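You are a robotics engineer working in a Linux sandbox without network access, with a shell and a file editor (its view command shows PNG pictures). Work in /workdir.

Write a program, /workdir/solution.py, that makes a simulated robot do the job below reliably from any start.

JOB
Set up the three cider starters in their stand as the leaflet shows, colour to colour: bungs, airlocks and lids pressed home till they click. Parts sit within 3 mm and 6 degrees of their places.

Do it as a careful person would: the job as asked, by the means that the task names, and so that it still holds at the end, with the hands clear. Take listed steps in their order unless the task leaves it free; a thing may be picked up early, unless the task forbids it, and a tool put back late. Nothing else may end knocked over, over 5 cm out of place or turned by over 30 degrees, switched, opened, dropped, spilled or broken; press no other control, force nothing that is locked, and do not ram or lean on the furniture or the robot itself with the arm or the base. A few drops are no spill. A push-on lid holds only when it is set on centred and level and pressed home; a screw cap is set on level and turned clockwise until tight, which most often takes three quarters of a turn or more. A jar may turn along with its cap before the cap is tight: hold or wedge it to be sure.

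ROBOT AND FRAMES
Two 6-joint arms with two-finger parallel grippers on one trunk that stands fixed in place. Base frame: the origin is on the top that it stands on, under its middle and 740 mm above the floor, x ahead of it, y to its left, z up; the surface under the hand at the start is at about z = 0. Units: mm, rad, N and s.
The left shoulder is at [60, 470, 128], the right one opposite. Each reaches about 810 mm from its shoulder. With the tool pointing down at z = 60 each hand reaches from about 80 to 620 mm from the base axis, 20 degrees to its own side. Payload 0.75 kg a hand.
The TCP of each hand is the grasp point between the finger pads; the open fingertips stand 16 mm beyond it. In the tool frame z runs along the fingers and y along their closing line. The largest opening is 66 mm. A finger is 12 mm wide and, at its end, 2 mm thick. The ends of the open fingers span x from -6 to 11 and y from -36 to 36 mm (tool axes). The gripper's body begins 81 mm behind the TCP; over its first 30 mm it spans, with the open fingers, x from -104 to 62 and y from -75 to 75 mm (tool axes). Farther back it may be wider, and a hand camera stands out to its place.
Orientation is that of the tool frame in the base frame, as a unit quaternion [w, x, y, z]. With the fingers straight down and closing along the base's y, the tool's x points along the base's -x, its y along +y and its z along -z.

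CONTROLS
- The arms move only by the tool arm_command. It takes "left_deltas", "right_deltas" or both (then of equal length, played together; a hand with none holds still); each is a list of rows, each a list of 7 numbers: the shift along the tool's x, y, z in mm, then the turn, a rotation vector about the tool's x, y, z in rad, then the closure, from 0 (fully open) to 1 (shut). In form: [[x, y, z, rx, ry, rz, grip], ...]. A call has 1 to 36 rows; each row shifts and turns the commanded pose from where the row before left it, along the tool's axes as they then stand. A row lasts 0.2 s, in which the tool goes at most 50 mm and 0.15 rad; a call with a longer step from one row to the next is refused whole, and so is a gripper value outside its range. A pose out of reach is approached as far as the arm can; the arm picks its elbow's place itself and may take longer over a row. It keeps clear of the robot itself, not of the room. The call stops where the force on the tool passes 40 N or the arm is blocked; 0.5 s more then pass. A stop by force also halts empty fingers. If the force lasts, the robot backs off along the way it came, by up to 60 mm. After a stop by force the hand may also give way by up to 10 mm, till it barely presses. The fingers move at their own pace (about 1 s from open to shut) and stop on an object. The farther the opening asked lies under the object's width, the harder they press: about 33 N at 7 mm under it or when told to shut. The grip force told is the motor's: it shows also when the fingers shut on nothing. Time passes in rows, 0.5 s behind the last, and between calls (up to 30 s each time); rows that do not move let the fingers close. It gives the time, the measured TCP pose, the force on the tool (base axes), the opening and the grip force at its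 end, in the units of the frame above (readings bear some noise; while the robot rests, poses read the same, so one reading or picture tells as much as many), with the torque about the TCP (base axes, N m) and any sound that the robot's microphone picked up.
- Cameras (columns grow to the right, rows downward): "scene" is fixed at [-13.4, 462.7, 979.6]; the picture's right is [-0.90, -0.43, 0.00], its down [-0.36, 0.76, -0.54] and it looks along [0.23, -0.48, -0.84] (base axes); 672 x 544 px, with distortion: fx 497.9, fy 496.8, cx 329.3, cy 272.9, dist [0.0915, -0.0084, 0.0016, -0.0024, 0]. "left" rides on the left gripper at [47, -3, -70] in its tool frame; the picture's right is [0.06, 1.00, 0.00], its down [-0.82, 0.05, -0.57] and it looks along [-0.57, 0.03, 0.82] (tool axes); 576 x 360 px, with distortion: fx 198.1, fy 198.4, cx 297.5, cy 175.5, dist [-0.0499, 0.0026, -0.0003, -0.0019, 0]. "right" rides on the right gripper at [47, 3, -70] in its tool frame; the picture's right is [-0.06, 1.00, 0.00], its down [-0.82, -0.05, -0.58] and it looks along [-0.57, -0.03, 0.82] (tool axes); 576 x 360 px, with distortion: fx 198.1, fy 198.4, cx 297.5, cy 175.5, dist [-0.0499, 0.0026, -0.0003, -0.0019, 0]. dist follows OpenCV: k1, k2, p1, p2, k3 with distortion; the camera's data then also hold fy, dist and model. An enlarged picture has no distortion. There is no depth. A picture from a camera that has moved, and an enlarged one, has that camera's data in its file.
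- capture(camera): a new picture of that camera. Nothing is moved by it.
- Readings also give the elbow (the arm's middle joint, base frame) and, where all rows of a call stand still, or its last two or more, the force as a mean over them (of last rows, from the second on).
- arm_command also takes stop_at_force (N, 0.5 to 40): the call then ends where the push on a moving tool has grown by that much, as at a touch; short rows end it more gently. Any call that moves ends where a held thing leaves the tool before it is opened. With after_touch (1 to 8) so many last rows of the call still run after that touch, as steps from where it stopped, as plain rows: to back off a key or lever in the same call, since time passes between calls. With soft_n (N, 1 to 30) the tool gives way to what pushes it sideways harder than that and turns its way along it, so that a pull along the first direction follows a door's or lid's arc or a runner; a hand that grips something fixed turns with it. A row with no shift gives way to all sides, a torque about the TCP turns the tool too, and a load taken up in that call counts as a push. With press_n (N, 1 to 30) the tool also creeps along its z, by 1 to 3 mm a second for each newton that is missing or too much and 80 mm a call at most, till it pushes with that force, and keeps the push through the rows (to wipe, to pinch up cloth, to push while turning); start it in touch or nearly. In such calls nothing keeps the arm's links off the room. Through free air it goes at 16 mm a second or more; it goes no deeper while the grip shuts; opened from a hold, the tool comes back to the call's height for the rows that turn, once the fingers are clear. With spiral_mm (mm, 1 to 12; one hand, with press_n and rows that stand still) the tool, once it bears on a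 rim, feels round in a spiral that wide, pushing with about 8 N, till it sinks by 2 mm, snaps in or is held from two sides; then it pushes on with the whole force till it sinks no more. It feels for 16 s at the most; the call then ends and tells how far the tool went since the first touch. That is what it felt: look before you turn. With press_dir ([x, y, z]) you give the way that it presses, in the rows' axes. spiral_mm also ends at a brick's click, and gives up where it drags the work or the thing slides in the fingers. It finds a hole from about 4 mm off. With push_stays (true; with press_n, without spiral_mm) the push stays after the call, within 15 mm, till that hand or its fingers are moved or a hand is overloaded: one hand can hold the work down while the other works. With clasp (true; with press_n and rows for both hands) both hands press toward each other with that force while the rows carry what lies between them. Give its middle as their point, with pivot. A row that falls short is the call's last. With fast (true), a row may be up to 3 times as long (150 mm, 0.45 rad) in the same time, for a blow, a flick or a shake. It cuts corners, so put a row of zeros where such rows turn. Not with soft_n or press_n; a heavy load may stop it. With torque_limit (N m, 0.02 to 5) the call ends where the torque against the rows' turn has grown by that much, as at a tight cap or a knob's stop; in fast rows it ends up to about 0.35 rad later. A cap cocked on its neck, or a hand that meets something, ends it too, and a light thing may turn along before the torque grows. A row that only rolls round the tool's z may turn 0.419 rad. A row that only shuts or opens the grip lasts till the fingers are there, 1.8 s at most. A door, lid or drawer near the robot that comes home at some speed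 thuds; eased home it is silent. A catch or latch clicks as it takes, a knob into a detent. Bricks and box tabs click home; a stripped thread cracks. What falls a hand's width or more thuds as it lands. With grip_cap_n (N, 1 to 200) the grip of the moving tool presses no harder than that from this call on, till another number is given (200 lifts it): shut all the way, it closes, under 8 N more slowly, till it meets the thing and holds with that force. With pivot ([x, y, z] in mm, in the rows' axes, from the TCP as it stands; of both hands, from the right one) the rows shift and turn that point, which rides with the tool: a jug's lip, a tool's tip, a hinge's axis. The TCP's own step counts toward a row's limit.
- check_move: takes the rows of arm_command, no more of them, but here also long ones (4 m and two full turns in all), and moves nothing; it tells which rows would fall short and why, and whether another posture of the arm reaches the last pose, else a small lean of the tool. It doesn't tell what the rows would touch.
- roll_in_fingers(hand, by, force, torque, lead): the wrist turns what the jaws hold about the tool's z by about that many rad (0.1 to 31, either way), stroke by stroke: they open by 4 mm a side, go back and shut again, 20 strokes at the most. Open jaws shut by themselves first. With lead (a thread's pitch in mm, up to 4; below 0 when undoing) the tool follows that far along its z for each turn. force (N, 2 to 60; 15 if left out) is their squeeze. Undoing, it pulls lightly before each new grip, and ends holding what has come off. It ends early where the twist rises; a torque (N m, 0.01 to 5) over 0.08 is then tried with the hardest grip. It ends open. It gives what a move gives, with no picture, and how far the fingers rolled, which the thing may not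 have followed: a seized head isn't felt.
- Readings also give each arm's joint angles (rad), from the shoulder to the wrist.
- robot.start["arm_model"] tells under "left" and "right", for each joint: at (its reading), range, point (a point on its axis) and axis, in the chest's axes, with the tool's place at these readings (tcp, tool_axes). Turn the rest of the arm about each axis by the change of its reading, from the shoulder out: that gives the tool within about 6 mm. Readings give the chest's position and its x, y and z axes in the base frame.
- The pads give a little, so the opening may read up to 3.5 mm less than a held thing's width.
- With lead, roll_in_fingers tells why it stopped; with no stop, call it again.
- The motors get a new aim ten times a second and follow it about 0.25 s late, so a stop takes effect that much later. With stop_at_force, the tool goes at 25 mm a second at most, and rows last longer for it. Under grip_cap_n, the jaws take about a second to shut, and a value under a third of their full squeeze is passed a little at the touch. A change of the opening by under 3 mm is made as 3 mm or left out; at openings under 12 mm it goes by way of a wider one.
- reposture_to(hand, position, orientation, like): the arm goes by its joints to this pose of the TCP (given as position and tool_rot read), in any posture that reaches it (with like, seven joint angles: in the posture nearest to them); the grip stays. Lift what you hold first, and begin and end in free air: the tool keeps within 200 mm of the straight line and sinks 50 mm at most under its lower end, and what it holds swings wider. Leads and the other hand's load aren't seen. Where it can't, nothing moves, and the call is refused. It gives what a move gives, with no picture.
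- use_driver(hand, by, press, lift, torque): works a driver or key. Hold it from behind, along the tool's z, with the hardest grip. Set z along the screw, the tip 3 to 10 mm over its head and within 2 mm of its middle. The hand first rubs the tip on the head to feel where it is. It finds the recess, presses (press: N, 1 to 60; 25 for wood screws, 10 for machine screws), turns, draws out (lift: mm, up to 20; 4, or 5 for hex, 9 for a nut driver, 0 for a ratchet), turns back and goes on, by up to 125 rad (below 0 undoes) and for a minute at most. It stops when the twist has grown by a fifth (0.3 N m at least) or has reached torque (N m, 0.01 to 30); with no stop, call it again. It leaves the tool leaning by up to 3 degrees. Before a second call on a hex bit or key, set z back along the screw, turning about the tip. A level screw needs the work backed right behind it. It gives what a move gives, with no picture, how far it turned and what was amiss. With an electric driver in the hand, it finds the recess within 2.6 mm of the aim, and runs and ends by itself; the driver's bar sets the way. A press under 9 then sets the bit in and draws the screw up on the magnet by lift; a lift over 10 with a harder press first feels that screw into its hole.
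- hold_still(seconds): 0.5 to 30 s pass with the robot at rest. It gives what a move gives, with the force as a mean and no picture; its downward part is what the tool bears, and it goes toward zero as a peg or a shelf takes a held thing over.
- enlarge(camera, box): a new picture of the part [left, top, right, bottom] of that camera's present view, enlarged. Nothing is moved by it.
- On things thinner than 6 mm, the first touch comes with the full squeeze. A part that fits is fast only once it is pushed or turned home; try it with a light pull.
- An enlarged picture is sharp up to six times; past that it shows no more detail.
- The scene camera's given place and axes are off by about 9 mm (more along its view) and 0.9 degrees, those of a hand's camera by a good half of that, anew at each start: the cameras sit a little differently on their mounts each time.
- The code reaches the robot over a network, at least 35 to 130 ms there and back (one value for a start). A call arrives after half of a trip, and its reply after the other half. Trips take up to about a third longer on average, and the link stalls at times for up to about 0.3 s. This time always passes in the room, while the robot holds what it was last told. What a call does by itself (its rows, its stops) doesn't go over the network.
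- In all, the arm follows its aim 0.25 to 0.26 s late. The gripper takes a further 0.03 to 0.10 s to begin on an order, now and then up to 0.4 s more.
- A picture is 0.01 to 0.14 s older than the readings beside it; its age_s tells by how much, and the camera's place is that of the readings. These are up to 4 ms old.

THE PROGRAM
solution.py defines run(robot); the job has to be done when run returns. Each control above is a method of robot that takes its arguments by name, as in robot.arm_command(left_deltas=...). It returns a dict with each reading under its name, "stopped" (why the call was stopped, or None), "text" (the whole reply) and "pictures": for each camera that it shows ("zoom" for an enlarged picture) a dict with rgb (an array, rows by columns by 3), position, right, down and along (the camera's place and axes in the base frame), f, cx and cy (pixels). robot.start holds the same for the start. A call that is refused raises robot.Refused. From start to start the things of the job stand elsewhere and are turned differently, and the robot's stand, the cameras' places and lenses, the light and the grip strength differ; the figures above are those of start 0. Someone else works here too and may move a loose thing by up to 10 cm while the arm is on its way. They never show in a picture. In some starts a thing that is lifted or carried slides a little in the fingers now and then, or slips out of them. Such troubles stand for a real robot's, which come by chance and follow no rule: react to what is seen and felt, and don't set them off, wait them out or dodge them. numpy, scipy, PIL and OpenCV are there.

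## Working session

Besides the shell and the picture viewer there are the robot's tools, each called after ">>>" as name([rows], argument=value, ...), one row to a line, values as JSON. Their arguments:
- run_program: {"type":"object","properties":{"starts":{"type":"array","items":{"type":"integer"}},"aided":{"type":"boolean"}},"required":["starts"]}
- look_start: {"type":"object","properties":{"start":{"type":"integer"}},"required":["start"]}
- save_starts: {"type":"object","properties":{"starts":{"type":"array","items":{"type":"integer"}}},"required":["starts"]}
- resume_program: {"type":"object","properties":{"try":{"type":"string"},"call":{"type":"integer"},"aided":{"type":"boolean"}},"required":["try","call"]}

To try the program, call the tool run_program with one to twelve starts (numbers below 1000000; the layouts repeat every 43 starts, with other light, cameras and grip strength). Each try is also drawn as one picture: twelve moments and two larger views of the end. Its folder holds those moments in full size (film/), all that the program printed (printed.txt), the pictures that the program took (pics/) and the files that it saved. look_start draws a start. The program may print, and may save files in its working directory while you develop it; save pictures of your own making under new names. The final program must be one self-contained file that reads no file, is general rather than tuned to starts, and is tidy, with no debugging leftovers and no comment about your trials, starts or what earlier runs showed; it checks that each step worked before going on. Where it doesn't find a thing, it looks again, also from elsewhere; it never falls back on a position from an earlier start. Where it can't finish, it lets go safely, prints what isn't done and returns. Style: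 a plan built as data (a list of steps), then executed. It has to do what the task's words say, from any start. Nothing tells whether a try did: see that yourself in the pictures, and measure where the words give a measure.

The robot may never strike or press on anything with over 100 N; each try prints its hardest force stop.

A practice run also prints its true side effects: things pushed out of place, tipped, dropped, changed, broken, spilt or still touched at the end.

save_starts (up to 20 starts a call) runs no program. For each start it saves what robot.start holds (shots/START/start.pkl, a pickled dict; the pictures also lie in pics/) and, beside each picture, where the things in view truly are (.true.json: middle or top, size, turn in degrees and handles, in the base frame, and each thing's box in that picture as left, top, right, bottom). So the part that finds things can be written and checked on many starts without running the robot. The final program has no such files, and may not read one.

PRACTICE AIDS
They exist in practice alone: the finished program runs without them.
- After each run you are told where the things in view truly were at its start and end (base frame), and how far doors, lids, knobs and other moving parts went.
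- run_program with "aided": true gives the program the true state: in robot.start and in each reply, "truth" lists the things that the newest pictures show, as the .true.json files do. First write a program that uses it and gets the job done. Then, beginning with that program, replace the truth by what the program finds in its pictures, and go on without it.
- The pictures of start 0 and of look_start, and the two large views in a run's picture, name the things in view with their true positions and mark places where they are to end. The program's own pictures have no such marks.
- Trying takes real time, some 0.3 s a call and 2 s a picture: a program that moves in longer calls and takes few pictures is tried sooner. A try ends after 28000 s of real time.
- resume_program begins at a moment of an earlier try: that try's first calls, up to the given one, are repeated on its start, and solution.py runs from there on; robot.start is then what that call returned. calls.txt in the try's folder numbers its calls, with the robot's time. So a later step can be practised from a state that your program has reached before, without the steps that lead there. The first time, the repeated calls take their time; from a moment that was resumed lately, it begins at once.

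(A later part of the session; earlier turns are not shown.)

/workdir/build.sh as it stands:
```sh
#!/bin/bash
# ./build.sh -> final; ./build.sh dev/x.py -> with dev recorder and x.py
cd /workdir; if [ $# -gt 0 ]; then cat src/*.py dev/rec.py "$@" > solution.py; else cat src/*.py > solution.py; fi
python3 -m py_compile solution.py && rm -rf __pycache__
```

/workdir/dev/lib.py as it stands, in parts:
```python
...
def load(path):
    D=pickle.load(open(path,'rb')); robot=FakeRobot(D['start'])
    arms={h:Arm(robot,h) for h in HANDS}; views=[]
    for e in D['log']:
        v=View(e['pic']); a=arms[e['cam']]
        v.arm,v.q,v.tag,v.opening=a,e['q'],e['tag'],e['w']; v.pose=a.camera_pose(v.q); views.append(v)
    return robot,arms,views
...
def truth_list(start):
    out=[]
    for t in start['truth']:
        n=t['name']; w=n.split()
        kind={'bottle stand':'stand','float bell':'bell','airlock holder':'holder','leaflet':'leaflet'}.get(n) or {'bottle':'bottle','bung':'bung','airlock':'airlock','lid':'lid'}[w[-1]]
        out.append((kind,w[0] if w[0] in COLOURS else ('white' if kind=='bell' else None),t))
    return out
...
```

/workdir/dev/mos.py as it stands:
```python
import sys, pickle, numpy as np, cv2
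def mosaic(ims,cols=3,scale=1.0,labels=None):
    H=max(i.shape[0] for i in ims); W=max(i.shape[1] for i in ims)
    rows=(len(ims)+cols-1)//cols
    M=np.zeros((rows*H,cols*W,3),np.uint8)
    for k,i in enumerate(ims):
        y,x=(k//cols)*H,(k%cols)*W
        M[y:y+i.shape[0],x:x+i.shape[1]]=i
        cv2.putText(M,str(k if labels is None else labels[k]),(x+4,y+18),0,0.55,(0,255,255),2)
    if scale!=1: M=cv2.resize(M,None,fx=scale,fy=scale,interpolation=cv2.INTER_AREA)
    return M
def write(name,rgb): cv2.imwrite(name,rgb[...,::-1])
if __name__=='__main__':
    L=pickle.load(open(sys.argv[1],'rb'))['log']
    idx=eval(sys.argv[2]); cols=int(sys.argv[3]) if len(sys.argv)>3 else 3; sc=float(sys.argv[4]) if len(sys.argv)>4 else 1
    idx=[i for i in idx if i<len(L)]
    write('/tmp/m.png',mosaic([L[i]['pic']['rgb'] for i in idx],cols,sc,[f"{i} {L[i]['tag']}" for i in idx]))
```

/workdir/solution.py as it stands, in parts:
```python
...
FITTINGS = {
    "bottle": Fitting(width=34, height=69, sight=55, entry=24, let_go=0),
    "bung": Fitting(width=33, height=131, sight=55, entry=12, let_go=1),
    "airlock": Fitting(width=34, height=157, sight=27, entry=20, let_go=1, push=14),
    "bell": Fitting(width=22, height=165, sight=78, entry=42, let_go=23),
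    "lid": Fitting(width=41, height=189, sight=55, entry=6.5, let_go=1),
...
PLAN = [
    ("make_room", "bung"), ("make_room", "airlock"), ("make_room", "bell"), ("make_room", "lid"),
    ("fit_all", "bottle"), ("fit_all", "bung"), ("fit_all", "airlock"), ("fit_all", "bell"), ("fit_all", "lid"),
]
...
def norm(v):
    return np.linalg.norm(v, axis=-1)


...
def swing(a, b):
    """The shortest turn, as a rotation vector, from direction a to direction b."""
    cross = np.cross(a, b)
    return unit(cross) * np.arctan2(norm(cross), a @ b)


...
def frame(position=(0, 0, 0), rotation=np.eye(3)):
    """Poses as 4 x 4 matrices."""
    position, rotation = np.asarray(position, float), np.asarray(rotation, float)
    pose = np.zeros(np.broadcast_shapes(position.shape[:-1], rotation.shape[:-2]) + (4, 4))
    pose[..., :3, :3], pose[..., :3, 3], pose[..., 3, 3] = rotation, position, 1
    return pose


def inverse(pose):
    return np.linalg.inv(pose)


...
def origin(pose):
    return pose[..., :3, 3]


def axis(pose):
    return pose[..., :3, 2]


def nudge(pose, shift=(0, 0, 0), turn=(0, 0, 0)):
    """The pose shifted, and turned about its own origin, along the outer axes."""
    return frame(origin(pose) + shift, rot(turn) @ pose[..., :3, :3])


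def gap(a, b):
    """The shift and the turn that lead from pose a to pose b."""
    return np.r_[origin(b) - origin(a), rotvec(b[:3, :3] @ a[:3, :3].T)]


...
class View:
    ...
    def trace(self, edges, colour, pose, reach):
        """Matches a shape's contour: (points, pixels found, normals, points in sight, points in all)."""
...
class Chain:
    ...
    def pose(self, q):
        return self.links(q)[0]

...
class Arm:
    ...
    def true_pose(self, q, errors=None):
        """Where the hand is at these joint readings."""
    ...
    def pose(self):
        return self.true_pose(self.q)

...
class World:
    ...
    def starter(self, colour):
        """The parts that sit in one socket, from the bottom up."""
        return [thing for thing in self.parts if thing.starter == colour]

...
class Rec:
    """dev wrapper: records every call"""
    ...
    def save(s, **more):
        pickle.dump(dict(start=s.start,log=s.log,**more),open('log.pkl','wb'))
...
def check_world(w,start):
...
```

```bash
cd /workdir
cat > dev/full.py <<'EOF'

# ---- dev instrumentation
import json
DEV=type('D',(),{})(); DEV.R=None; DEV.G=frame(); DEV.lines=[]; DEV.truth={}; DEV.seen=[]
def note(*a):
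    DEV.lines.append('%4d t%4.0f '%(len(DEV.R.log),DEV.R.t)+' '.join(str(x) for x in a))
def true_of(t,near=None):
    for e in DEV.R.log[:-12:-1]:
        c=[x for k,cc,x in truth_list(e['reply']) if (k,cc)==(t.kind,t.colour)]
        if c:
            x=min(c,key=lambda x:0 if near is None else norm(np.array(x['centre'])-near))
            return np.array(x['centre']),x['tilt']
    return np.full(3,np.nan),-1
def vs(t,pose):
    if pose is None: return 'lost'
    p=origin(DEV.G@pose); c,tilt=true_of(t,p)
    return 'est-true %s tilt %.0f/%s true %s'%((p-c).round(1),np.degrees(np.arccos(np.clip(pose[2,2],-1,1))),tilt,c)
def wrap_(cls,name,before=None,after=None):
    f=getattr(cls,name)
    def g(self,*a,**k):
        if before: before(self,*a,**k)
        try: r=f(self,*a,**k)
        except Trouble as e:
            if after and name.startswith('see_'): after(self,None,*a,**k)
            raise
        if after: after(self,r,*a,**k)
        return r
    setattr(cls,name,g)
_fit=fit_shape
def fit_shape(views,edges,colour,guess,*a,**k):
    r=_fit(views,edges,colour,guess,*a,**k); DEV.fit=r
    if DEV.R and DEV.R.tag and len(views)==1 and DEV.R.log[-1]['name'] in('capture','enlarge') and DEV.inside:
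        DEV.R.log[-1].setdefault('fits',[]).append(dict(pose=views[0].pose,edges=[(e.points,e.ink,e.inner,e.near_side) for e in edges],colour=colour,guess=guess,fit=r.pose,support=r.support,blocked=np.packbits(views[0].ink['blocked']>0),light=views[0].light))
    return r
DEV.inside=False
def tag(s): DEV.R.tag=s; DEV.inside=True
def sup():
    DEV.inside=False; F=DEV.R.log[-1].get('fits') or [dict(support=-1)]
    return 'sup %.2f/%.2f'%(F[0]['support'],max(f['support'] for f in F))
def lean_(hand): return round(np.degrees(np.arctan2(-hand[2,0],-hand[2,2])))
wrap_(Job,'see_part',lambda s,a,t,r:(tag('part %s'%t),setattr(DEV,'p0',t.pose)),lambda s,f,a,t,r:note('  see_part',t,sup(),'moved',None if t.pose is None else gap(DEV.p0,t.pose)[:3].round(1),vs(t,t.pose)))
wrap_(Job,'see_held',lambda s,a:(tag('held %s'%a.held),setattr(DEV,'p0',a.in_hand)),lambda s,f,a:note('  see_held',a.held,sup(),'w',a.opening,'dG',(origin(a.in_hand)-origin(DEV.p0)).round(1),np.degrees(swing(axis(DEV.p0),axis(a.in_hand))).round(0),vs(a.held,a.pose@a.in_hand)))
wrap_(Job,'see_stand',lambda s,a:tag('stand'),lambda s,f,a:note('  see_stand',sup(),vs(s.world.stand,s.world.stand.pose)))
wrap_(Job,'see_starter',lambda s,a,c:(tag('top %s'%s.world.starter(c)[-1]),setattr(DEV,'top',s.world.starter(c)[-1]),setattr(DEV,'p0',s.world.feet[c])),lambda s,f,a,c:note('  see_starter',DEV.top,sup(),'moved',(s.world.feet[c]-DEV.p0).round(1),vs(DEV.top,DEV.top.pose)))
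for n in ('pick','press','search'): wrap_(Job,n,lambda s,t,*a,n=n:(note(n.upper(),t,*a),setattr(DEV.R,'tag',n+' '+str(t))))
wrap_(Job,'put',lambda s,a,*r:(note('PUT',a.held,*r,a.name,'lean',lean_(inverse(a.in_hand))),setattr(DEV.R,'tag','put '+str(a.held))))
wrap_(Job,'recover',lambda s,k:note('RECOVER',sys.exc_info()[1]))
wrap_(Job,'travel',None,lambda s,r,a,g:note('  at',a.name,origin(a.pose).round(0),'q',a.q.round(2),'miss',gap(a.true_pose(g),a.pose)[:3].round(1)))
wrap_(Arm,'descend',None,lambda s,r,p,h:note('    descend',h[-1],'miss',gap(nudge(p,h[-1]*Z),s.pose)[:3].round(1),np.degrees(gap(p,s.pose)[3:]).round(1)))
def _sunk(s,r,p,st,push=0.):
    e=DEV.R.log[-1]['reply']; t=s.held
    note('    sink %.1f push %.0f'%(st,push),'off',gap(p,s.pose)[:3].round(1),np.degrees(gap(p,s.pose)[3:]).round(1),'Fz',e[s.name+'_force'][2],e.get('heard',''))
wrap_(Arm,'sink',None,_sunk)
wrap_(Arm,'stir',None,lambda s,r,p,rad,push:note('    STIR',rad,'off',gap(p,s.pose)[:3].round(1)))
def _cmd(s,r,rows,**k):
    if r['stopped'] or r.get('heard'): note('    !!',s.name,r['stopped'],r.get('heard'),'F',r[s.name+'_force'],'w',s.opening)
wrap_(Arm,'command',None,_cmd)
def _surveyed(w,r): DEV.G=check_world(w,dict(truth=list({(x['name'],tuple(x['centre'])):x for e in DEV.R.log for x in e['reply'].get('truth') or []}.values())))
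wrap_(World,'first_survey',None,_surveyed)
import sys
_run=run
def run(robot):
    R=DEV.R=Rec(robot)
    try: _run(R)
    except Exception: print(traceback.format_exc()[-1500:])
    finally:
        print('calls',len(R.log),'t',R.t)
        open('trace.txt','w').write('\n'.join(DEV.lines)+'\n')
        for e in R.log:
            for p in e['reply'].get('pictures',{}).values(): p['jpg']=cv2.imencode('.webp',np.asarray(p.pop('rgb')),[cv2.IMWRITE_WEBP_QUALITY,101])[1]
        R.save(G=DEV.G)
EOF
cat >> dev/lib.py <<'EOF'
def loadlog(path):
    D=pickle.load(open(path+'/log.pkl','rb'))
    for e in D['log']:
        for p in e['reply'].get('pictures',{}).values():
            if 'jpg' in p: p['rgb']=cv2.imdecode(p.pop('jpg'),cv2.IMREAD_COLOR)
    return D
EOF
sed -i "s#D=pickle.load(open(path+'/log.pkl','rb')); s.start=D\['start'\]; s.log#D=loadlog(path); s.start=D['start']; s.log#" dev/lib.py
sed -i '/self.last_fit = fit/d' src/90_job.py
./build.sh dev/full.py; df -h /workdir | tail -1; du -sh runs; python3 -c "
import cv2,numpy as np
a=(np.random.rand(50,50,3)*255).astype('uint8'); b=cv2.imdecode(cv2.imencode('.webp',a,[cv2.IMWRITE_WEBP_QUALITY,101])[1],1); print((a==b).all())"; python3 -m pyflakes solution.py 2>&1 | head
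```

```text
/dev/vda        252G  2.5G   79G   4% /
1.1G	runs
True
python3.13: No module named pyflakes
```

>>> run_program(starts=[6,2,5,14], aided=true)

```text
start 6: the program ran to its end; ended at 410 s after 291 calls; force stops 0; side effects: none; picture: runs/018_start6/film.png
truly, at the start (base frame, mm): bottle stand middle [329.0, 21.0, 16.0], turned 177.0 degrees; yellow starter bottle middle [382.0, 321.0, 61.0], turned 145.0 degrees; float bell middle [492.0, -284.0, 17.0], turned -53.0 degrees; green starter bottle middle [95.0, 321.0, 61.0], turned -167.0 degrees; float bell middle [206.0, -206.0, 17.0], turned 150.0 degrees; red starter bottle middle [292.0, 432.0, 61.0], turned -15.0 degrees; float bell middle [181.0, -252.0, 17.0], turned -84.0 degrees; yellow bung middle [418.0, 470.0, 13.0], turned 113.0 degrees; yellow airlock middle [314.0, -192.0, 17.0], turned -110.0 degrees; yellow airlock lid middle [33.0, -182.0, 6.0], turned -73.0 degrees; green bung middle [187.0, 305.0, 13.0], turned 34.0 degrees; green airlock middle [393.0, -113.0, 17.0], turned -84.0 degrees; green airlock lid middle [475.0, -109.0, 6.0], turned -77.0 degrees; red bung middle [181.0, -82.0, 13.0], turned 133.0 degrees; red airlock middle [314.0, -495.0, 17.0], turned 59.0 degrees; red airlock lid middle [264.0, -285.0, 6.0], turned -36.0 degrees
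truly, at the end (base frame, mm): bottle stand middle [329.0, 21.0, 16.0], turned 177.0 degrees; yellow starter bottle middle [368.0, 396.0, 28.0], turned -170.0 degrees; float bell middle [492.0, -284.0, 17.0], turned -53.0 degrees; green starter bottle middle [327.0, 17.0, 69.0], turned -4.0 degrees; float bell middle [206.0, -206.0, 17.0], turned 150.0 degrees; red starter bottle middle [233.0, 24.0, 69.0], turned -74.0 degrees; float bell middle [181.0, -252.0, 17.0], turned -84.0 degrees; yellow bung middle [418.0, 470.0, 13.0], turned 113.0 degrees; yellow airlock middle [314.0, -192.0, 17.0], turned -110.0 degrees; yellow airlock lid middle [33.0, -182.0, 6.0], turned -73.0 degrees; green bung middle [187.0, 305.0, 13.0], turned 34.0 degrees; green airlock middle [393.0, -113.0, 17.0], turned -84.0 degrees; green airlock lid middle [475.0, -109.0, 6.0], turned -77.0 degrees; red bung middle [181.0, -82.0, 13.0], turned 133.0 degrees; red airlock middle [314.0, -495.0, 17.0], turned 59.0 degrees; red airlock lid middle [264.0, -285.0, 6.0], turned -36.0 degrees
gauge [-7.5  0.4] 0.47 err [0.9 1.5 0.9 0.8 0.5 0.5 0.4 0.1 0.9 0.4 0.4 0.8 0.5 0.7 0.7 0.2]  [] walls [ 740.  720. -728.] holder [ 396. -304.] leaflet [544. -44.]
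yellow bottle: the left hand met something
yellow bottle: the yellow bottle is not where it was
yellow bottle: the yellow bottle is not where it was
yellow bottle: the yellow bottle is not where it was
yellow bottle: the yellow bottle is not where it was
yellow bottle: the yellow bottle is not where it was
yellow bottle: the yellow bottle is not where it was
yellow bottle: the yellow bottle is not where it was
yellow bottle: the yellow bottle is not where it was
yellow bottle: the yellow bottle is not where it was
yellow bottle: the yellow bottle is not where it was
yellow bottle: the yellow bottle is not where it was
Not done: ['yellow bottle', 'yellow bung', 'green bung', 'red bung', 'yellow airlock', 'green airlock', 'red airlock', 'bell', 'bell', 'bell', 'yellow lid', 'green lid', 'red lid']
calls 291 t 410.0

start 2: the program ran to its end; ended at 993 s after 1003 calls; force stops 34, the hardest at 45 N; side effects: none; picture: runs/018_start2/film.png
truly, at the start (base frame, mm): bottle stand middle [211.0, 81.0, 16.0], turned 1.0 degrees; yellow starter bottle middle [45.0, 293.0, 61.0], turned -104.0 degrees; float bell middle [120.0, -69.0, 17.0], turned -147.0 degrees; green starter bottle middle [391.0, 194.0, 61.0], turned 73.0 degrees; float bell middle [161.0, -1.0, 17.0], turned -12.0 degrees; red starter bottle middle [312.0, 472.0, 61.0], turned 160.0 degrees; float bell middle [212.0, -89.0, 17.0], turned 137.0 degrees; yellow bung middle [290.0, 275.0, 13.0], turned -20.0 degrees; yellow airlock middle [390.0, -20.0, 17.0], turned 95.0 degrees; yellow airlock lid middle [127.0, -163.0, 6.0], turned 92.0 degrees; green bung middle [270.0, 188.0, 13.0], turned -89.0 degrees; green airlock middle [268.0, -128.0, 17.0], turned 82.0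 degrees; green airlock lid middle [507.0, -258.0, 6.0], turned 23.0 degrees; red bung middle [401.0, 280.0, 13.0], turned -21.0 degrees; red airlock middle [171.0, -275.0, 17.0], turned 63.0 degrees; red airlock lid middle [255.0, -362.0, 6.0], turned -136.0 degrees
truly, at the end (base frame, mm): bottle stand middle [210.0, 83.0, 16.0], turned 0.0 degrees; yellow starter bottle middle [115.0, 87.0, 69.0], turned -16.0 degrees; float bell middle [120.0, -69.0, 17.0], turned -147.0 degrees; green starter bottle middle [209.0, 88.0, 69.0], turned 43.0 degrees; float bell middle [161.0, -1.0, 17.0], turned -12.0 degrees; red starter bottle middle [304.0, 89.0, 69.0], turned 132.0 degrees; float bell middle [212.0, -89.0, 17.0], turned 137.0 degrees; yellow bung middle [115.0, 87.0, 131.0], turned -55.0 degrees; yellow airlock middle [390.0, -20.0, 17.0], turned 95.0 degrees; yellow airlock lid middle [127.0, -163.0, 6.0], turned 92.0 degrees; green bung middle [209.0, 88.0, 131.0], turned 174.0 degrees; green airlock middle [268.0, -128.0, 17.0], turned 82.0 degrees; green airlock lid middle [507.0, -258.0, 6.0], turned 23.0 degrees; red bung middle [304.0, 89.0, 131.0], turned -55.0 degrees; red airlock middle [171.0, -275.0, 17.0], turned 63.0 degrees; red airlock lid middle [255.0, -362.0, 6.0], turned -136.0 degrees
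gauge [-3.5  2.7] -0.08 err [0.6 1.4 1.3 0.2 0.4 0.8 0.5 0.3 0.5 0.6 0.2 0.1 0.3 0.6 0.8 0.2]  [] walls [ 684.  772. -672.] holder [ 344. -252.] leaflet [468.  20.]
yellow bung: the left hand met something
yellow bung: the left hand met something
yellow bung: the left hand met something
yellow bung: the left hand met something
yellow bung: the left hand met something
yellow bung: the left hand met something
green bung: the green bung slid in the fingers
green bung: the left hand met something
green bung: the left hand met something
green bung: the left hand met something
green bung: the left hand met something
green bung: the left hand met something
red bung: the left hand met something
red bung: the left hand met something
red bung: the left hand met something
red bung: the left hand met something
red bung: the left hand met something
red bung: the red bung does not click
yellow bung: the left hand met something
yellow bung: the left hand met something
yellow bung: the left hand met something
yellow bung: the left hand met something
yellow bung: the left hand met something
yellow bung: the left hand met something
green bung: the left hand met something
green bung: the left hand met something
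green bung: the left hand met something
green bung: the left hand met something
green bung: the left hand met something
green bung: the left hand met something
red bung: the left hand met something
red bung: the left hand met something
red bung: the left hand met something
red bung: the left hand met something
red bung: the left hand met something
red bung: the left hand met something
Not done: ['yellow bung', 'green bung', 'red bung', 'yellow airlock', 'green airlock', 'red airlock', 'bell', 'bell', 'bell', 'yellow lid', 'green lid', 'red lid']
calls 1003 t 993.0

start 5: the program ran to its end; ended at 3322 s after 1682 calls; force stops 24, the hardest at 43 N; side effects: none; picture: runs/018_start5/film.png
truly, at the start (base frame, mm): bottle stand middle [375.0, 86.0, 16.0], turned -90.0 degrees; yellow starter bottle middle [214.0, 419.0, 61.0], turned -145.0 degrees; float bell middle [514.0, -202.0, 17.0], turned 19.0 degrees; green starter bottle middle [472.0, 308.0, 61.0], turned -142.0 degrees; float bell middle [283.0, -296.0, 17.0], turned 11.0 degrees; red starter bottle middle [178.0, 143.0, 61.0], turned -163.0 degrees; float bell middle [247.0, -371.0, 17.0], turned 163.0 degrees; yellow bung middle [325.0, 401.0, 13.0], turned -43.0 degrees; yellow airlock middle [349.0, -118.0, 17.0], turned 50.0 degrees; yellow airlock lid middle [514.0, -116.0, 6.0], turned -179.0 degrees; green bung middle [526.0, 470.0, 13.0], turned -120.0 degrees; green airlock middle [344.0, -206.0, 17.0], turned -104.0 degrees; green airlock lid middle [231.0, -37.0, 6.0], turned 58.0 degrees; red bung middle [469.0, 409.0, 13.0], turned 77.0 degrees; red airlock middle [488.0, 19.0, 17.0], turned -21.0 degrees; red airlock lid middle [317.0, -449.0, 6.0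], turned -131.0 degrees
truly, at the end (base frame, mm): bottle stand middle [373.0, 85.0, 16.0], turned -90.0 degrees; yellow starter bottle middle [377.0, 180.0, 69.0], turned -51.0 degrees; green starter bottle middle [376.0, 85.0, 69.0], turned 161.0 degrees; float bell middle [283.0, -296.0, 17.0], turned 11.0 degrees; red starter bottle middle [376.0, -10.0, 69.0], turned -143.0 degrees; float bell middle [247.0, -371.0, 17.0], turned 163.0 degrees; yellow bung middle [377.0, 180.0, 131.0], turned -57.0 degrees; yellow airlock middle [349.0, -118.0, 17.0], turned 50.0 degrees; yellow airlock lid middle [514.0, -116.0, 6.0], turned -179.0 degrees; green bung middle [526.0, 470.0, 13.0], turned -120.0 degrees; green airlock middle [344.0, -206.0, 17.0], turned -104.0 degrees; green airlock lid middle [231.0, -37.0, 6.0], turned 58.0 degrees; red bung middle [376.0, -10.0, 131.0], turned 171.0 degrees; red airlock middle [417.0, 482.0, 17.0], turned 89.0 degrees; red airlock lid middle [317.0, -449.0, 6.0], turned -131.0 degrees; airlock holder middle [440.0, -250.0, 13.0], turned -90.0 degrees
   MISSING green lid
gauge [-3.1  1.6] -0.14 err [  0.2   0.7   0.4   0.9 584.9   0.5   0.2   0.7   0.4   0.7   0.5   1.    1.    0.6   0.8] BAD ['green bung'] walls [ 784.  772. -672.] holder [ 444. -252.] leaflet [580. -20.]
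green lid: the green lid is nowhere to be seen
green lid: the green lid is nowhere to be seen
green lid: the green lid is nowhere to be seen
green lid: the green lid is nowhere to be seen
green lid: the green lid is nowhere to be seen
green lid: the green lid is nowhere to be seen
yellow bung: the left hand met something
yellow bung: the left hand met something
yellow bung: the left hand met something
yellow bung: the left hand met something
yellow bung: the left hand met something
yellow bung: the left hand met something
green bung: the green bung is not where it was
green bung: the green bung is not where it was
green bung: the green bung is not where it was
green bung: the green bung is not where it was
green bung: the green bung is not where it was
green bung: the green bung is not where it was
red bung: the right hand met something
red bung: the right hand met something
red bung: the right hand met something
red bung: the right hand met something
red bung: the right hand met something
red bung: the right hand met something
yellow bung: the left hand met something
yellow bung: the left hand met something
yellow bung: the left hand met something
yellow bung: the left hand met something
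yellow bung: the left hand met something
yellow bung: the left hand met something
green bung: the green bung is not where it was
green bung: the green bung is not where it was
green bung: the green bung is not where it was
green bung: the green bung is not where it was
green bung: the green bung is not where it was
green bung: the green bung is not where it was
red bung: the right hand met something
red bung: the right hand met something
red bung: the right hand met something
red bung: the right hand met something
red bung: the right hand met something
red bung: the left hand met something
Not done: ['yellow bung', 'green bung', 'red bung', 'yellow airlock', 'green airlock', 'red airlock', 'bell', 'bell', 'bell', 'yellow lid', 'green lid', 'red lid']
calls 1682 t 3321.7

start 14: the program ran to its end; ended at 1164 s after 1105 calls; force stops 36, the hardest at 46 N; side effects: none; picture: runs/018_start14/film.png
truly, at the start (base frame, mm): bottle stand middle [380.0, -50.0, 16.0], turned -90.0 degrees; yellow starter bottle middle [408.0, 328.0, 61.0], turned -150.0 degrees; float bell middle [517.0, -169.0, 17.0], turned 60.0 degrees; green starter bottle middle [399.0, 221.0, 61.0], turned 60.0 degrees; float bell middle [517.0, -412.0, 17.0], turned 86.0 degrees; red starter bottle middle [279.0, -79.0, 61.0], turned 4.0 degrees; float bell middle [289.0, -358.0, 17.0], turned 134.0 degrees; yellow bung middle [478.0, -74.0, 13.0], turned -39.0 degrees; yellow airlock middle [513.0, -247.0, 17.0], turned -162.0 degrees; yellow airlock lid middle [278.0, -164.0, 6.0], turned 144.0 degrees; green bung middle [142.0, 338.0, 13.0], turned -14.0 degrees; green airlock middle [200.0, -237.0, 17.0], turned 130.0 degrees; green airlock lid middle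 [197.0, -7.0, 6.0], turned -12.0 degrees; red bung middle [481.0, 78.0, 13.0], turned -61.0 degrees; red airlock middle [199.0, -128.0, 17.0], turned 84.0 degrees; red airlock lid middle [507.0, -318.0, 6.0], turned 102.0 degrees
truly, at the end (base frame, mm): bottle stand middle [377.0, -51.0, 16.0], turned -90.0 degrees; yellow starter bottle middle [380.0, 45.0, 69.0], turned -180.0 degrees; float bell middle [517.0, -169.0, 17.0], turned 60.0 degrees; green starter bottle middle [380.0, -52.0, 69.0], turned 40.0 degrees; float bell middle [517.0, -412.0, 17.0], turned 86.0 degrees; red starter bottle middle [380.0, -147.0, 69.0], turned -11.0 degrees; float bell middle [289.0, -358.0, 17.0], turned 134.0 degrees; yellow bung middle [380.0, 45.0, 131.0], turned -99.0 degrees; yellow airlock lid middle [278.0, -164.0, 6.0], turned 144.0 degrees; green bung middle [380.0, -52.0, 131.0], turned -35.0 degrees; green airlock middle [200.0, -237.0, 17.0], turned 130.0 degrees; green airlock lid middle [197.0, -7.0, 6.0], turned -12.0 degrees; red bung middle [380.0, -147.0, 131.0], turned 107.0 degrees; red airlock middle [199.0, -128.0, 17.0], turned 84.0 degrees; red airlock lid middle [507.0, -318.0, 6.0], turned 102.0 degrees; airlock holder middle [440.0, -350.0, 13.0], turned -90.0 degrees
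gauge [-3.6  0.1] 0.08 err [1.5 0.6 0.4 0.6 1.5 0.7 0.9 0.6 0.3 0.5 1.  0.9 0.1 1.1 2.5 0.7]  [] walls [ 784.  576. -780.] holder [ 444. -352.] leaflet [584.   8.]
yellow bung: the left hand met something
yellow bung: the left hand met something
yellow bung: the left hand met something
yellow bung: the left hand met something
yellow bung: the left hand met something
yellow bung: the left hand met something
green bung: the right hand met something
green bung: the right hand met something
green bung: the right hand met something
green bung: the right hand met something
green bung: the right hand met something
green bung: the right hand met something
red bung: the right hand met something
red bung: the right hand met something
red bung: the right hand met something
red bung: the right hand met something
red bung: the right hand met something
red bung: the right hand met something
yellow bung: the left hand met something
yellow bung: the left hand met something
yellow bung: the left hand met something
yellow bung: the left hand met something
yellow bung: the left hand met something
yellow bung: the left hand met something
green bung: the right hand met something
green bung: the right hand met something
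green bung: the right hand met something
green bung: the right hand met something
green bung: the right hand met something
green bung: the right hand met something
red bung: the right hand met something
red bung: the right hand met something
red bung: the right hand met something
red bung: the right hand met something
red bung: the right hand met something
red bung: the right hand met something
Not done: ['yellow bung', 'green bung', 'red bung', 'yellow airlock', 'green airlock', 'red airlock', 'bell', 'bell', 'bell', 'yellow lid', 'green lid', 'red lid']
calls 1105 t 1164.0
```

```bash
cd /workdir && head -110 runs/018_start2/trace.txt | cut -c1-200
```

```text
  64 t  87 PICK green bottle green True
  67 t 121   at left [394. 191. 172.] q [-0.7   0.13  1.61  0.    1.21  0.07] miss [-2.4  1.1 -4.4]
  69 t 121   see_part green bottle sup 0.68/0.68 moved [-1.   0.9  1. ] est-true [0.4 0.6 1.2] tilt 0/0 true [391. 194.  61.]
  72 t 124     descend 28 miss [ 0.3  0.2 -0.4] [-0.  -0.2  0.1]
  74 t 125   see_part green bottle sup 0.68/0.68 moved [ 0.3 -0.3 -0.8] est-true [0.7 0.3 0.4] tilt 0/0 true [391. 194.  61.]
  78 t 129     descend 0 miss [-0.8 -0.6 -0.7] [ 0.1 -0.   0.5]
  83 t 133   see_held green bottle sup 0.61/0.61 w 33.7 dG [-0.1  0.6 -0.6] [-1. -0.  0.] est-true [0.8 0.4 1. ] tilt 1/1 true [388. 195. 110.]
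  83 t 133 PUT green bottle green True left lean 12
  85 t 137   at left [214.  81. 184.] q [-1.2   0.07  1.66 -0.    1.21  0.09] miss [-0.3 -0.3  1.7]
  87 t 137   see_held green bottle sup 0.57/0.57 w 33.7 dG [-0.3 -0.1  0.3] [ 0. -0. -0.] est-true [ 0.2 -0.6  0.6] tilt 0/0 true [211.  85. 124.]
  88 t 137   see_stand sup 0.86/0.86 est-true [ 0.6 -0.3 -0.2] tilt 0/0 true [211.  81.  16.]
  91 t 140     descend 27 miss [ 0.2 -0.5 -0.1] [-0.1  0.1 -0.1]
  92 t 141     sink 6.0 push 2 off [-0.1  0.5 19.2] [ 0.2 -0.1 -0. ] Fz 2.2 
  93 t 142     sink 6.0 push 2 off [-0.1  0.9 11. ] [ 0.3 -0.1  0. ] Fz 2.2 
  94 t 142     sink 6.0 push 2 off [-0.   0.9  2.1] [ 0.3 -0.1  0. ] Fz 1.7 
  95 t 143     sink 2.1 push 2 off [-0.1  0.3  1.2] [-0.1 -0.3  0.1] Fz 15.0 
  96 t 144     sink 1.2 push 2 off [0.  0.1 1.2] [-0.1 -0.3  0.1] Fz 14.8 
 101 t 149   see_starter green bottle sup 0.71/0.71 moved [0.1 0.8 1.8] est-true [ 0.7 -0.5  1.6] tilt 0/0 true [211.  86.  69.]
 101 t 149 PICK yellow bottle yellow True
 104 t 154   at left [ 48. 289. 180.] q [-1.66 -0.6   2.28  0.03  1.46 -0.12] miss [0.6 1.6 3.8]
 106 t 154   see_part yellow bottle sup 0.77/0.77 moved [1.2 0.  1.2] est-true [ 0.7 -0.4  1.5] tilt 0/0 true [ 45. 293.  61.]
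 107 t 155     descend 28 miss [-0.8 -0.3 -0.8] [ 0.4  0.3 -0.2]
 109 t 156   see_part yellow bottle sup 0.74/0.74 moved [-0.5  0.1  0.2] est-true [ 0.2 -0.3  1.8] tilt 0/0 true [ 45. 293.  61.]
 111 t 158     descend 0 miss [ 0.1 -0.8  0.3] [-0.5 -0.   0.1]
 116 t 162   see_held yellow bottle sup 0.75/0.75 w 32.6 dG [-0.1 -0.   0.4] [ 0. -0. -0.] est-true [ 0.4 -0.2  1.4] tilt 0/1 true [ 45. 295. 114.]
 116 t 162 PUT yellow bottle yellow True left lean 0
 118 t 169   at left [125.  81. 182.] q [-1.42  0.13  1.57  0.03  1.46 -1.45] miss [ 1.4 -0.9 -1.7]
 120 t 169   see_held yellow bottle sup 0.68/0.68 w 32.6 dG [-0.4 -0.   1. ] [-0.  0.  0.] est-true [ 1.1 -0.4 -0.2] tilt 1/0 true [117.  84. 121.]
 121 t 169   see_stand sup 0.91/0.91 est-true [-0.3 -0.2  0.2] tilt 0/0 true [211.  81.  16.]
 124 t 172     descend 27 miss [-0.7  0.7  1. ] [-0.4 -0.1 -0.2]
 125 t 172     sink 6.0 push 2 off [ 0.3  1.  19.6] [ 0.  -0.  -0.1] Fz 2.8 
 126 t 173     sink 6.0 push 2 off [ 0.5  0.8 11.2] [ 0.2 -0.   0.1] Fz 2.1 
 127 t 174     sink 6.0 push 2 off [0.4 0.4 2.7] [ 0.6  0.1 -0. ] Fz 2.4 
 128 t 175     sink 2.7 push 2 off [ 0.4  0.3 -0.2] [0.5 0.1 0. ] Fz 13.6 
 133 t 180   see_starter yellow bottle sup 0.79/0.79 moved [-0.2  1.7  0.3] est-true [0.5 0.7 0.6] tilt 0/0 true [115.  85.  69.]
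 133 t 180 PICK red bottle red True
 136 t 186   at left [317. 473. 177.] q [ 0.01 -0.33  2.09  0.02  1.38 -0.01] miss [0.4 2.  1.3]
 138 t 186   see_part red bottle sup 0.75/0.75 moved [ 0.6 -0.6  0.7] est-true [-0.1  0.6  1. ] tilt 0/0 true [312. 472.  61.]
 139 t 187     descend 28 miss [ 0.5 -0.4 -1.2] [ 0.2  0.1 -0.2]
 141 t 188   see_part red bottle sup 0.70/0.70 moved [ 0.1 -0.1  0. ] est-true [-0.   0.5  1. ] tilt 0/0 true [312. 472.  61.]
 144 t 191     descend 0 miss [-0.2 -0.9 -0.7] [ 0.2 -0.3 -0.2]
 149 t 195   see_held red bottle sup 0.67/0.67 w 32.9 dG [-0.5  0.4  0.1] [-1. -0.  0.] est-true [0.2 1.4 0.5] tilt 1/1 true [310. 471. 113.]
 149 t 195 PUT red bottle red True left lean 0
 151 t 202   at left [312.  82. 184.] q [-1.01  0.36  1.24  0.02  1.55 -0.52] miss [ 1.5 -0.7 -0. ]
 153 t 202   see_held red bottle sup 0.70/0.70 w 32.9 dG [ 0.  -0.1  0.3] [ 0.  0. -0.] est-true [0.9 0.1 0.5] tilt 0/0 true [306.  85. 123.]
 154 t 202   see_stand sup 0.85/0.85 est-true [0.3 0.6 0.3] tilt 0/0 true [211.  81.  16.]
 158 t 205     descend 27 miss [-0.  -0.3  0.2] [-0.6 -0.1 -0.3]
 159 t 206     sink 6.0 push 2 off [-0.7  0.2 19.3] [-0.  -0.2 -0.3] Fz 1.9 
 160 t 207     sink 6.0 push 2 off [-0.1  1.  11.8] [ 0.1 -0.1 -0. ] Fz 2.5 
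 161 t 208     sink 6.0 push 2 off [0.4 0.6 4.4] [ 0.  -0.1  0.1] Fz 1.3 
 162 t 208     sink 4.4 push 2 off [0.1 0.7 0.3] [ 0.  -0.1  0.3] Fz 10.6 
 167 t 213   see_starter red bottle sup 0.79/0.79 moved [-0.   1.1  1. ] est-true [0.2 0.2 1.2] tilt 0/0 true [306.  87.  69.]
 167 t 213 PICK yellow bung yellow True
 170 t 220   at left [297. 271.  83.] q [-0.71 -0.04  2.13  0.03  1.05 -0.1 ] miss [ 2.3 -0.9 -2.2]
 172 t 220   see_part yellow bung sup 1.00/1.00 moved [ 0.5 -0.2  0.6] est-true [ 0.3 -0.1  0.6] tilt 0/0 true [290. 275.  13.]
 176 t 223     descend 28 miss [-0.  -0.5 -0.3] [ 0.2  0.2 -0.6]
 178 t 224   see_part yellow bung sup 1.00/1.00 moved [-0.1  0.   0.4] est-true [ 0.2 -0.1  1. ] tilt 0/0 true [290. 275.  13.]
 180 t 226     descend 0 miss [-0.6  0.1 -0.3] [-0.1 -0.1  0.1]
 185 t 231   see_held yellow bung sup 0.88/0.88 w 30.4 dG [-0.4  0.2  1.3] [ -2. -10.  -0.] est-true [ 1.5 -0.4  0.1] tilt 10/0 true [290. 276.  68.]
 185 t 231 PUT yellow bung yellow True left lean -10
 187 t 236   at left [120.  78. 200.] q [-1.42  0.24  1.36 -0.01  1.72 -0.13] miss [-0.6 -0.9 -2.2]
 189 t 236   see_held yellow bung sup 0.71/0.71 w 30.4 dG [-0.2  0.   0.1] [-0. -3. -0.] est-true [ 0.8 -1.2 -1.1] tilt 3/10 true [115.  85. 186.]
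 190 t 236   see_starter yellow bottle sup 0.81/0.81 moved [-0.3  0.1 -2. ] est-true [ 1.  -0.  -1.6] tilt 0/0 true [115.  85.  69.]
 195 t 242     descend 15 miss [ 0.3  0.3 -1.1] [ 0.5 -0.1 -0.1]
 196 t 242     sink 6.0 push 2 off [-0.1 -2.3  9.1] [-0.4 -0.2 -0.1] Fz 10.2 
 197 t 243     sink 6.0 push 2 off [ 0.3 -3.7  7.2] [-0.8 -0.4  0. ] Fz 10.4 
 198 t 244     sink 6.0 push 2 off [ 0.5 -4.2  4.9] [-0.9 -0.5 -0.1] Fz 12.9 
 199 t 245     sink 3.9 push 2 off [ 0.5 -4.1  4.8] [-0.9 -0.5 -0.1] Fz 13.3 
 204 t 250   see_starter yellow bung sup 0.74/0.74 moved [-0.3 -0.1  4.1] est-true [ 0.8 -0.1  1.5] tilt 0/0 true [115.  85. 132.]
 204 t 250 PRESS yellow bung
 207 t 253   at left [119.  79. 221.] q [-1.42 -0.02  1.64 -0.    1.32  0.13] miss [-0.   0.3  3. ]
 208 t 253   see_starter yellow bung sup 0.82/0.82 moved [ 0.2 -0.4 -0.1] est-true [ 1.  -0.5  1.4] tilt 0/0 true [115.  85. 132.]
 211 t 256     descend 5 miss [ 0.3 -0.  -0.4] [-0.1  0.  -0.1]
 212 t 257     sink 4.6 push 0 off [-0.8 -0.9  1.1] [-0.1  0.  -0.1] Fz 5.8 
 213 t 258     sink 1.0 push 4 off [-1.2 -0.6  0.2] [-0.   0.1  0.2] Fz 5.6 
 214 t 259     sink 1.0 push 7 off [-1.2 -0.5 -0.1] [-0.   0.1  0.2] Fz 17.9 
 215 t 259     sink 1.0 push 10 off [-1.1 -0.4 -0.2] [-0.   0.3  0.1] Fz 18.3 
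 216 t 260     !! left None snap F [1.7, -13.1, 25.6] w 18.4
 216 t 260     sink 1.0 push 14 off [-0.7 -0.2 -0.8] [0.1 0.3 0. ] Fz 25.6 snap
 217 t 261     sink 1.0 push 18 off [-0.6 -0.2 -0.8] [0.  0.2 0. ] Fz 27.3 
 218 t 262     sink 1.0 push 21 off [-0.5 -0.  -0.8] [0.  0.2 0. ] Fz 34.0 
 219 t 262     sink 1.0 push 24 off [-0.4  0.2 -0.8] [ 0.   0.2 -0.1] Fz 35.1 
 220 t 264     !! left stopped in row 1 (left hand): the force on the tool passed its limit at 40 N (the readings are from after the stop); the commanded pose is now the measured one None F [-0.5, -1.
 220 t 264 RECOVER the left hand met something
 224 t 267 PRESS yellow bung
 227 t 270   at left [120.  77. 219.] q [-1.45 -0.02  1.64  0.05  1.31 -0.17] miss [-0.4 -0.8  0.5]
 228 t 270   see_starter yellow bung sup 0.86/0.86 moved [ 0.   0.2 -1. ] est-true [ 1.  -0.3  1.4] tilt 0/0 true [115.  85. 131.]
 232 t 274     descend 5 miss [-0.3  0.5 -1.4] [ 0.3 -0.   0.1]
 233 t 275     sink 3.6 push 0 off [-1.2  0.3  1.3] [ 0.2  0.2 -0.3] Fz 4.8 
 234 t 276     sink 1.0 push 4 off [-1.1  0.3 -0. ] [ 0.1 -0.  -0.2] Fz 11.1 
 235 t 276     sink 1.0 push 7 off [-1.   0.3  0. ] [ 0.   0.1 -0.2] Fz 17.0 
 236 t 277     sink 1.0 push 10 off [-0.9  0.6  0. ] [-0.3  0.1 -0.1] Fz 22.2 
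 237 t 278     sink 1.0 push 14 off [-0.7  0.7  0. ] [-0.3  0.4 -0. ] Fz 21.9 
 238 t 279     sink 1.0 push 18 off [-1.1  1.8  0.1] [-0.   0.6 -0.1] Fz 20.1 
 239 t 279     sink 1.0 push 21 off [-1.2  1.9  0.1] [-0.   0.6 -0.1] Fz 25.0 
 240 t 280     sink 1.0 push 24 off [-1.2  2.   0.1] [-0.   0.5 -0.1] Fz 30.2 
 241 t 281     sink 1.0 push 28 off [-1.3  2.1  0.1] [ 0.   0.6 -0.1] Fz 36.5 
 242 t 282     !! left stopped in row 1 (left hand): the force on the tool passed its limit at 43 N (the readings are from after the stop); the commanded pose is now the measured one None F [0.0, -0.7
 242 t 282 RECOVER the left hand met something
 246 t 286 PRESS yellow bung
 249 t 289   at left [120.  79. 215.] q [-1.39 -0.    1.64 -0.07  1.33  0.43] miss [ 1.5  0.9 -2.1]
 250 t 289   see_starter yellow bung sup 0.85/0.85 moved [-0.2  0.2 -0.2] est-true [ 0.8 -0.1  1.2] tilt 0/0 true [115.  85. 131.]
 253 t 292     descend 5 miss [-0.4 -0.1  0.1] [-0.2  0.  -0. ]
 254 t 293     sink 5.1 push 0 off [-1.2 -0.4  0.8] [ 0.1  0.1 -0.2] Fz 5.0 
 255 t 294     sink 1.0 push 4 off [-1.1 -0.3  0.2] [ 0.1  0.1 -0.2] Fz 9.1 
 256 t 294     sink 1.0 push 7 off [-0.9 -0.2  0.1] [ 0.1 -0.2 -0.1] Fz 17.6 
 257 t 295     sink 1.0 push 10 off [-0.7 -0.1  0.2] [ 0.1 -0.1 -0.1] Fz 22.4 
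 258 t 296     sink 1.0 push 14 off [-0.9  0.5  0. ] [ 0.1 -0.3 -0.1] Fz 23.6 
 259 t 297     sink 1.0 push 18 off [-0.9  0.7  0. ] [ 0.1 -0.3 -0.1] Fz 30.9 
 260 t 298     sink 1.0 push 21 off [-0.9  0.9  0.1] [ 0.  -0.4 -0.1] Fz 33.9 
```

```bash
cd /workdir && head -16 runs/018_start6/trace.txt | cut -c1-220
```

```text
  64 t  88 PICK yellow bottle yellow True
  67 t 121   at left [395. 315. 175.] q [-0.43 -0.2   2.04  0.02  0.94  0.2 ] miss [ 1.6 -0.9 -1.9]
  69 t 121   see_part yellow bottle sup 0.57/0.57 moved [1.  0.8 0.2] est-true [ 1.2 -0.1  0.5] tilt 0/0 true [382. 321.  61.]
  72 t 124     descend 28 miss [0.8 0.4 0.4] [-0.1 -0.1  0.1]
  74 t 125   see_part yellow bottle sup 0.60/0.60 moved [-0.2  0.3 -0.1] est-true [1.  0.2 0.4] tilt 0/0 true [382. 321.  61.]
  76 t 127     descend 0 miss [ 0.6  0.7 -0.6] [ 0.2 -0.4 -0.4]
  79 t 131     !! left stopped in row 4 (left hand): the held thing left the tool; the commanded pose is now the measured one None F [-0.2, 0.5, 0.0] w 0.0
  79 t 131 RECOVER the left hand met something
  83 t 135 SEARCH yellow bottle
  85 t 138   at left [307. 431. 267.] q [ 0.04 -0.42  1.9  -0.21  1.64  1.35] miss [-0.1 -1.5 -3.3]
  86 t 138 PICK yellow bottle yellow True
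  89 t 144   at left [391. 358. 176.] q [-0.2   0.19  1.57 -0.2   1.77  2.5 ] miss [-0.6  0.3 -1. ]
  91 t 144   see_part yellow bottle sup 0.15/0.15 moved None lost
  91 t 144 RECOVER the yellow bottle is not where it was
  93 t 146 SEARCH yellow bottle
  95 t 150   at left [309. 435. 272.] q [ 0.06 -0.42  1.88 -0.21  1.66  1.37] miss [1.8 2.7 1.6]
```

```bash
cd /workdir
python3 - <<'EOF'
exec(open('/workdir/dev/lib.py').read())
D=loadlog('runs/018_start6'); L=D['log']
for i in range(74,84):
    e=L[i]; r=e['reply']
    print(i,e['name'],{k:(v if not k.endswith('deltas') else len(v)) for k,v in e['args'].items()},r.get('t'),r.get('left_position'),r.get('left_gripper_width'),r.get('left_finger_force'),r.get('left_force'),r.get('heard'),[(x['centre'],x['tilt']) for k,c,x in truth_list(r) if (k,c)==('bottle','yellow')] if r.get('truth') else None)
print(L[78]['reply']['text'][:600])
write('/tmp/m.png',mosaic([list(L[i]['reply']['pictures'].values())[0]['rgb'] for i in (67,68,73,85,89,90)],3,0.8,[str(i) for i in (67,68,73,85,89,90)]))
EOF
```

```text
74 arm_command {'left_deltas': 2} 126.4 [385.2, 324.2, 126.7] 52.1 0.0 [-1.0, -1.3, 4.4] None [([382.0, 321.0, 61.0], 0)]
75 arm_command {'left_deltas': 1} 127.2 [385.7, 322.8, 115.7] 52.1 0.1 [1.0, 1.7, 4.6] None [([382.0, 321.0, 61.0], 0)]
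76 arm_command {'left_deltas': 1, 'grip_cap_n': 200} 128.4 [385.7, 322.2, 115.1] 33.6 33.0 [0.8, 0.0, 9.1] None [([383.0, 321.0, 61.0], 0)]
77 arm_command {'left_deltas': 1} 129.2 [385.7, 322.1, 115.0] 33.6 33.2 [0.1, -0.4, 9.8] None [([383.0, 321.0, 61.0], 0)]
78 arm_command {'left_deltas': 4} 131.2 [386.6, 323.2, 168.6] 0.0 23.2 [-0.2, 0.5, 0.0] None [([368.0, 396.0, 28.0], 90)]
79 arm_command {'left_deltas': 1} 132.0 [386.6, 323.2, 168.6] 0.0 22.9 [0.3, -0.1, 0.8] None [([368.0, 396.0, 28.0], 90)]
80 arm_command {'left_deltas': 1} 132.8 [386.6, 323.2, 168.6] 0.0 23.2 [-1.2, 0.7, 0.0] None [([368.0, 396.0, 28.0], 90)]
81 arm_command {'left_deltas': 1, 'grip_cap_n': 200} 134.2 [386.6, 323.2, 168.5] 52.3 0.1 [0.6, -0.5, 1.1] None [([368.0, 396.0, 28.0], 90)]
82 arm_command {'right_deltas': 1} 135.0 [386.6, 323.2, 168.5] 52.3 0.0 [1.1, -0.5, 1.4] None [([368.0, 396.0, 28.0], 90)]
83 arm_command {'left_deltas': 9} 137.5 [296.2, 438.8, 259.5] 52.3 0.1 [1.9, -1.3, -4.7] None [([368.0, 396.0, 28.0], 90)]
t: 131.2
left_position: [386.6, 323.2, 168.6]
left_tool_rot: [0.192, 0.31, 0.931, -0.014]
left_force: [-0.2, 0.5, 0.0]
left_moment: [0.08, 0.04, -0.01]
left_gripper_width: 0.0
left_finger_force: 23.2
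left_joint angles: [0.429, -0.218, 0.0, 2.059, -0.016, 0.913, -0.208]
left_elbow: [53.9, 473.0, 434.1]
right_position: [303.4, -421.9, 252.4]
right_tool_rot: [0.003, -0.095, 0.995, 0.001]
right_force: [0.2, 0.6, 2.0]
right_moment: [-0.03, 0.05, -0.01]
right_gripper_width: 66.0
right_finger_force: 0.1
right_joint angles: [0.194, -0.367, 0.0, 1.861, 0.002, 1.642, 0.003]
right_elbow: [8.9, -480.2, 42
```

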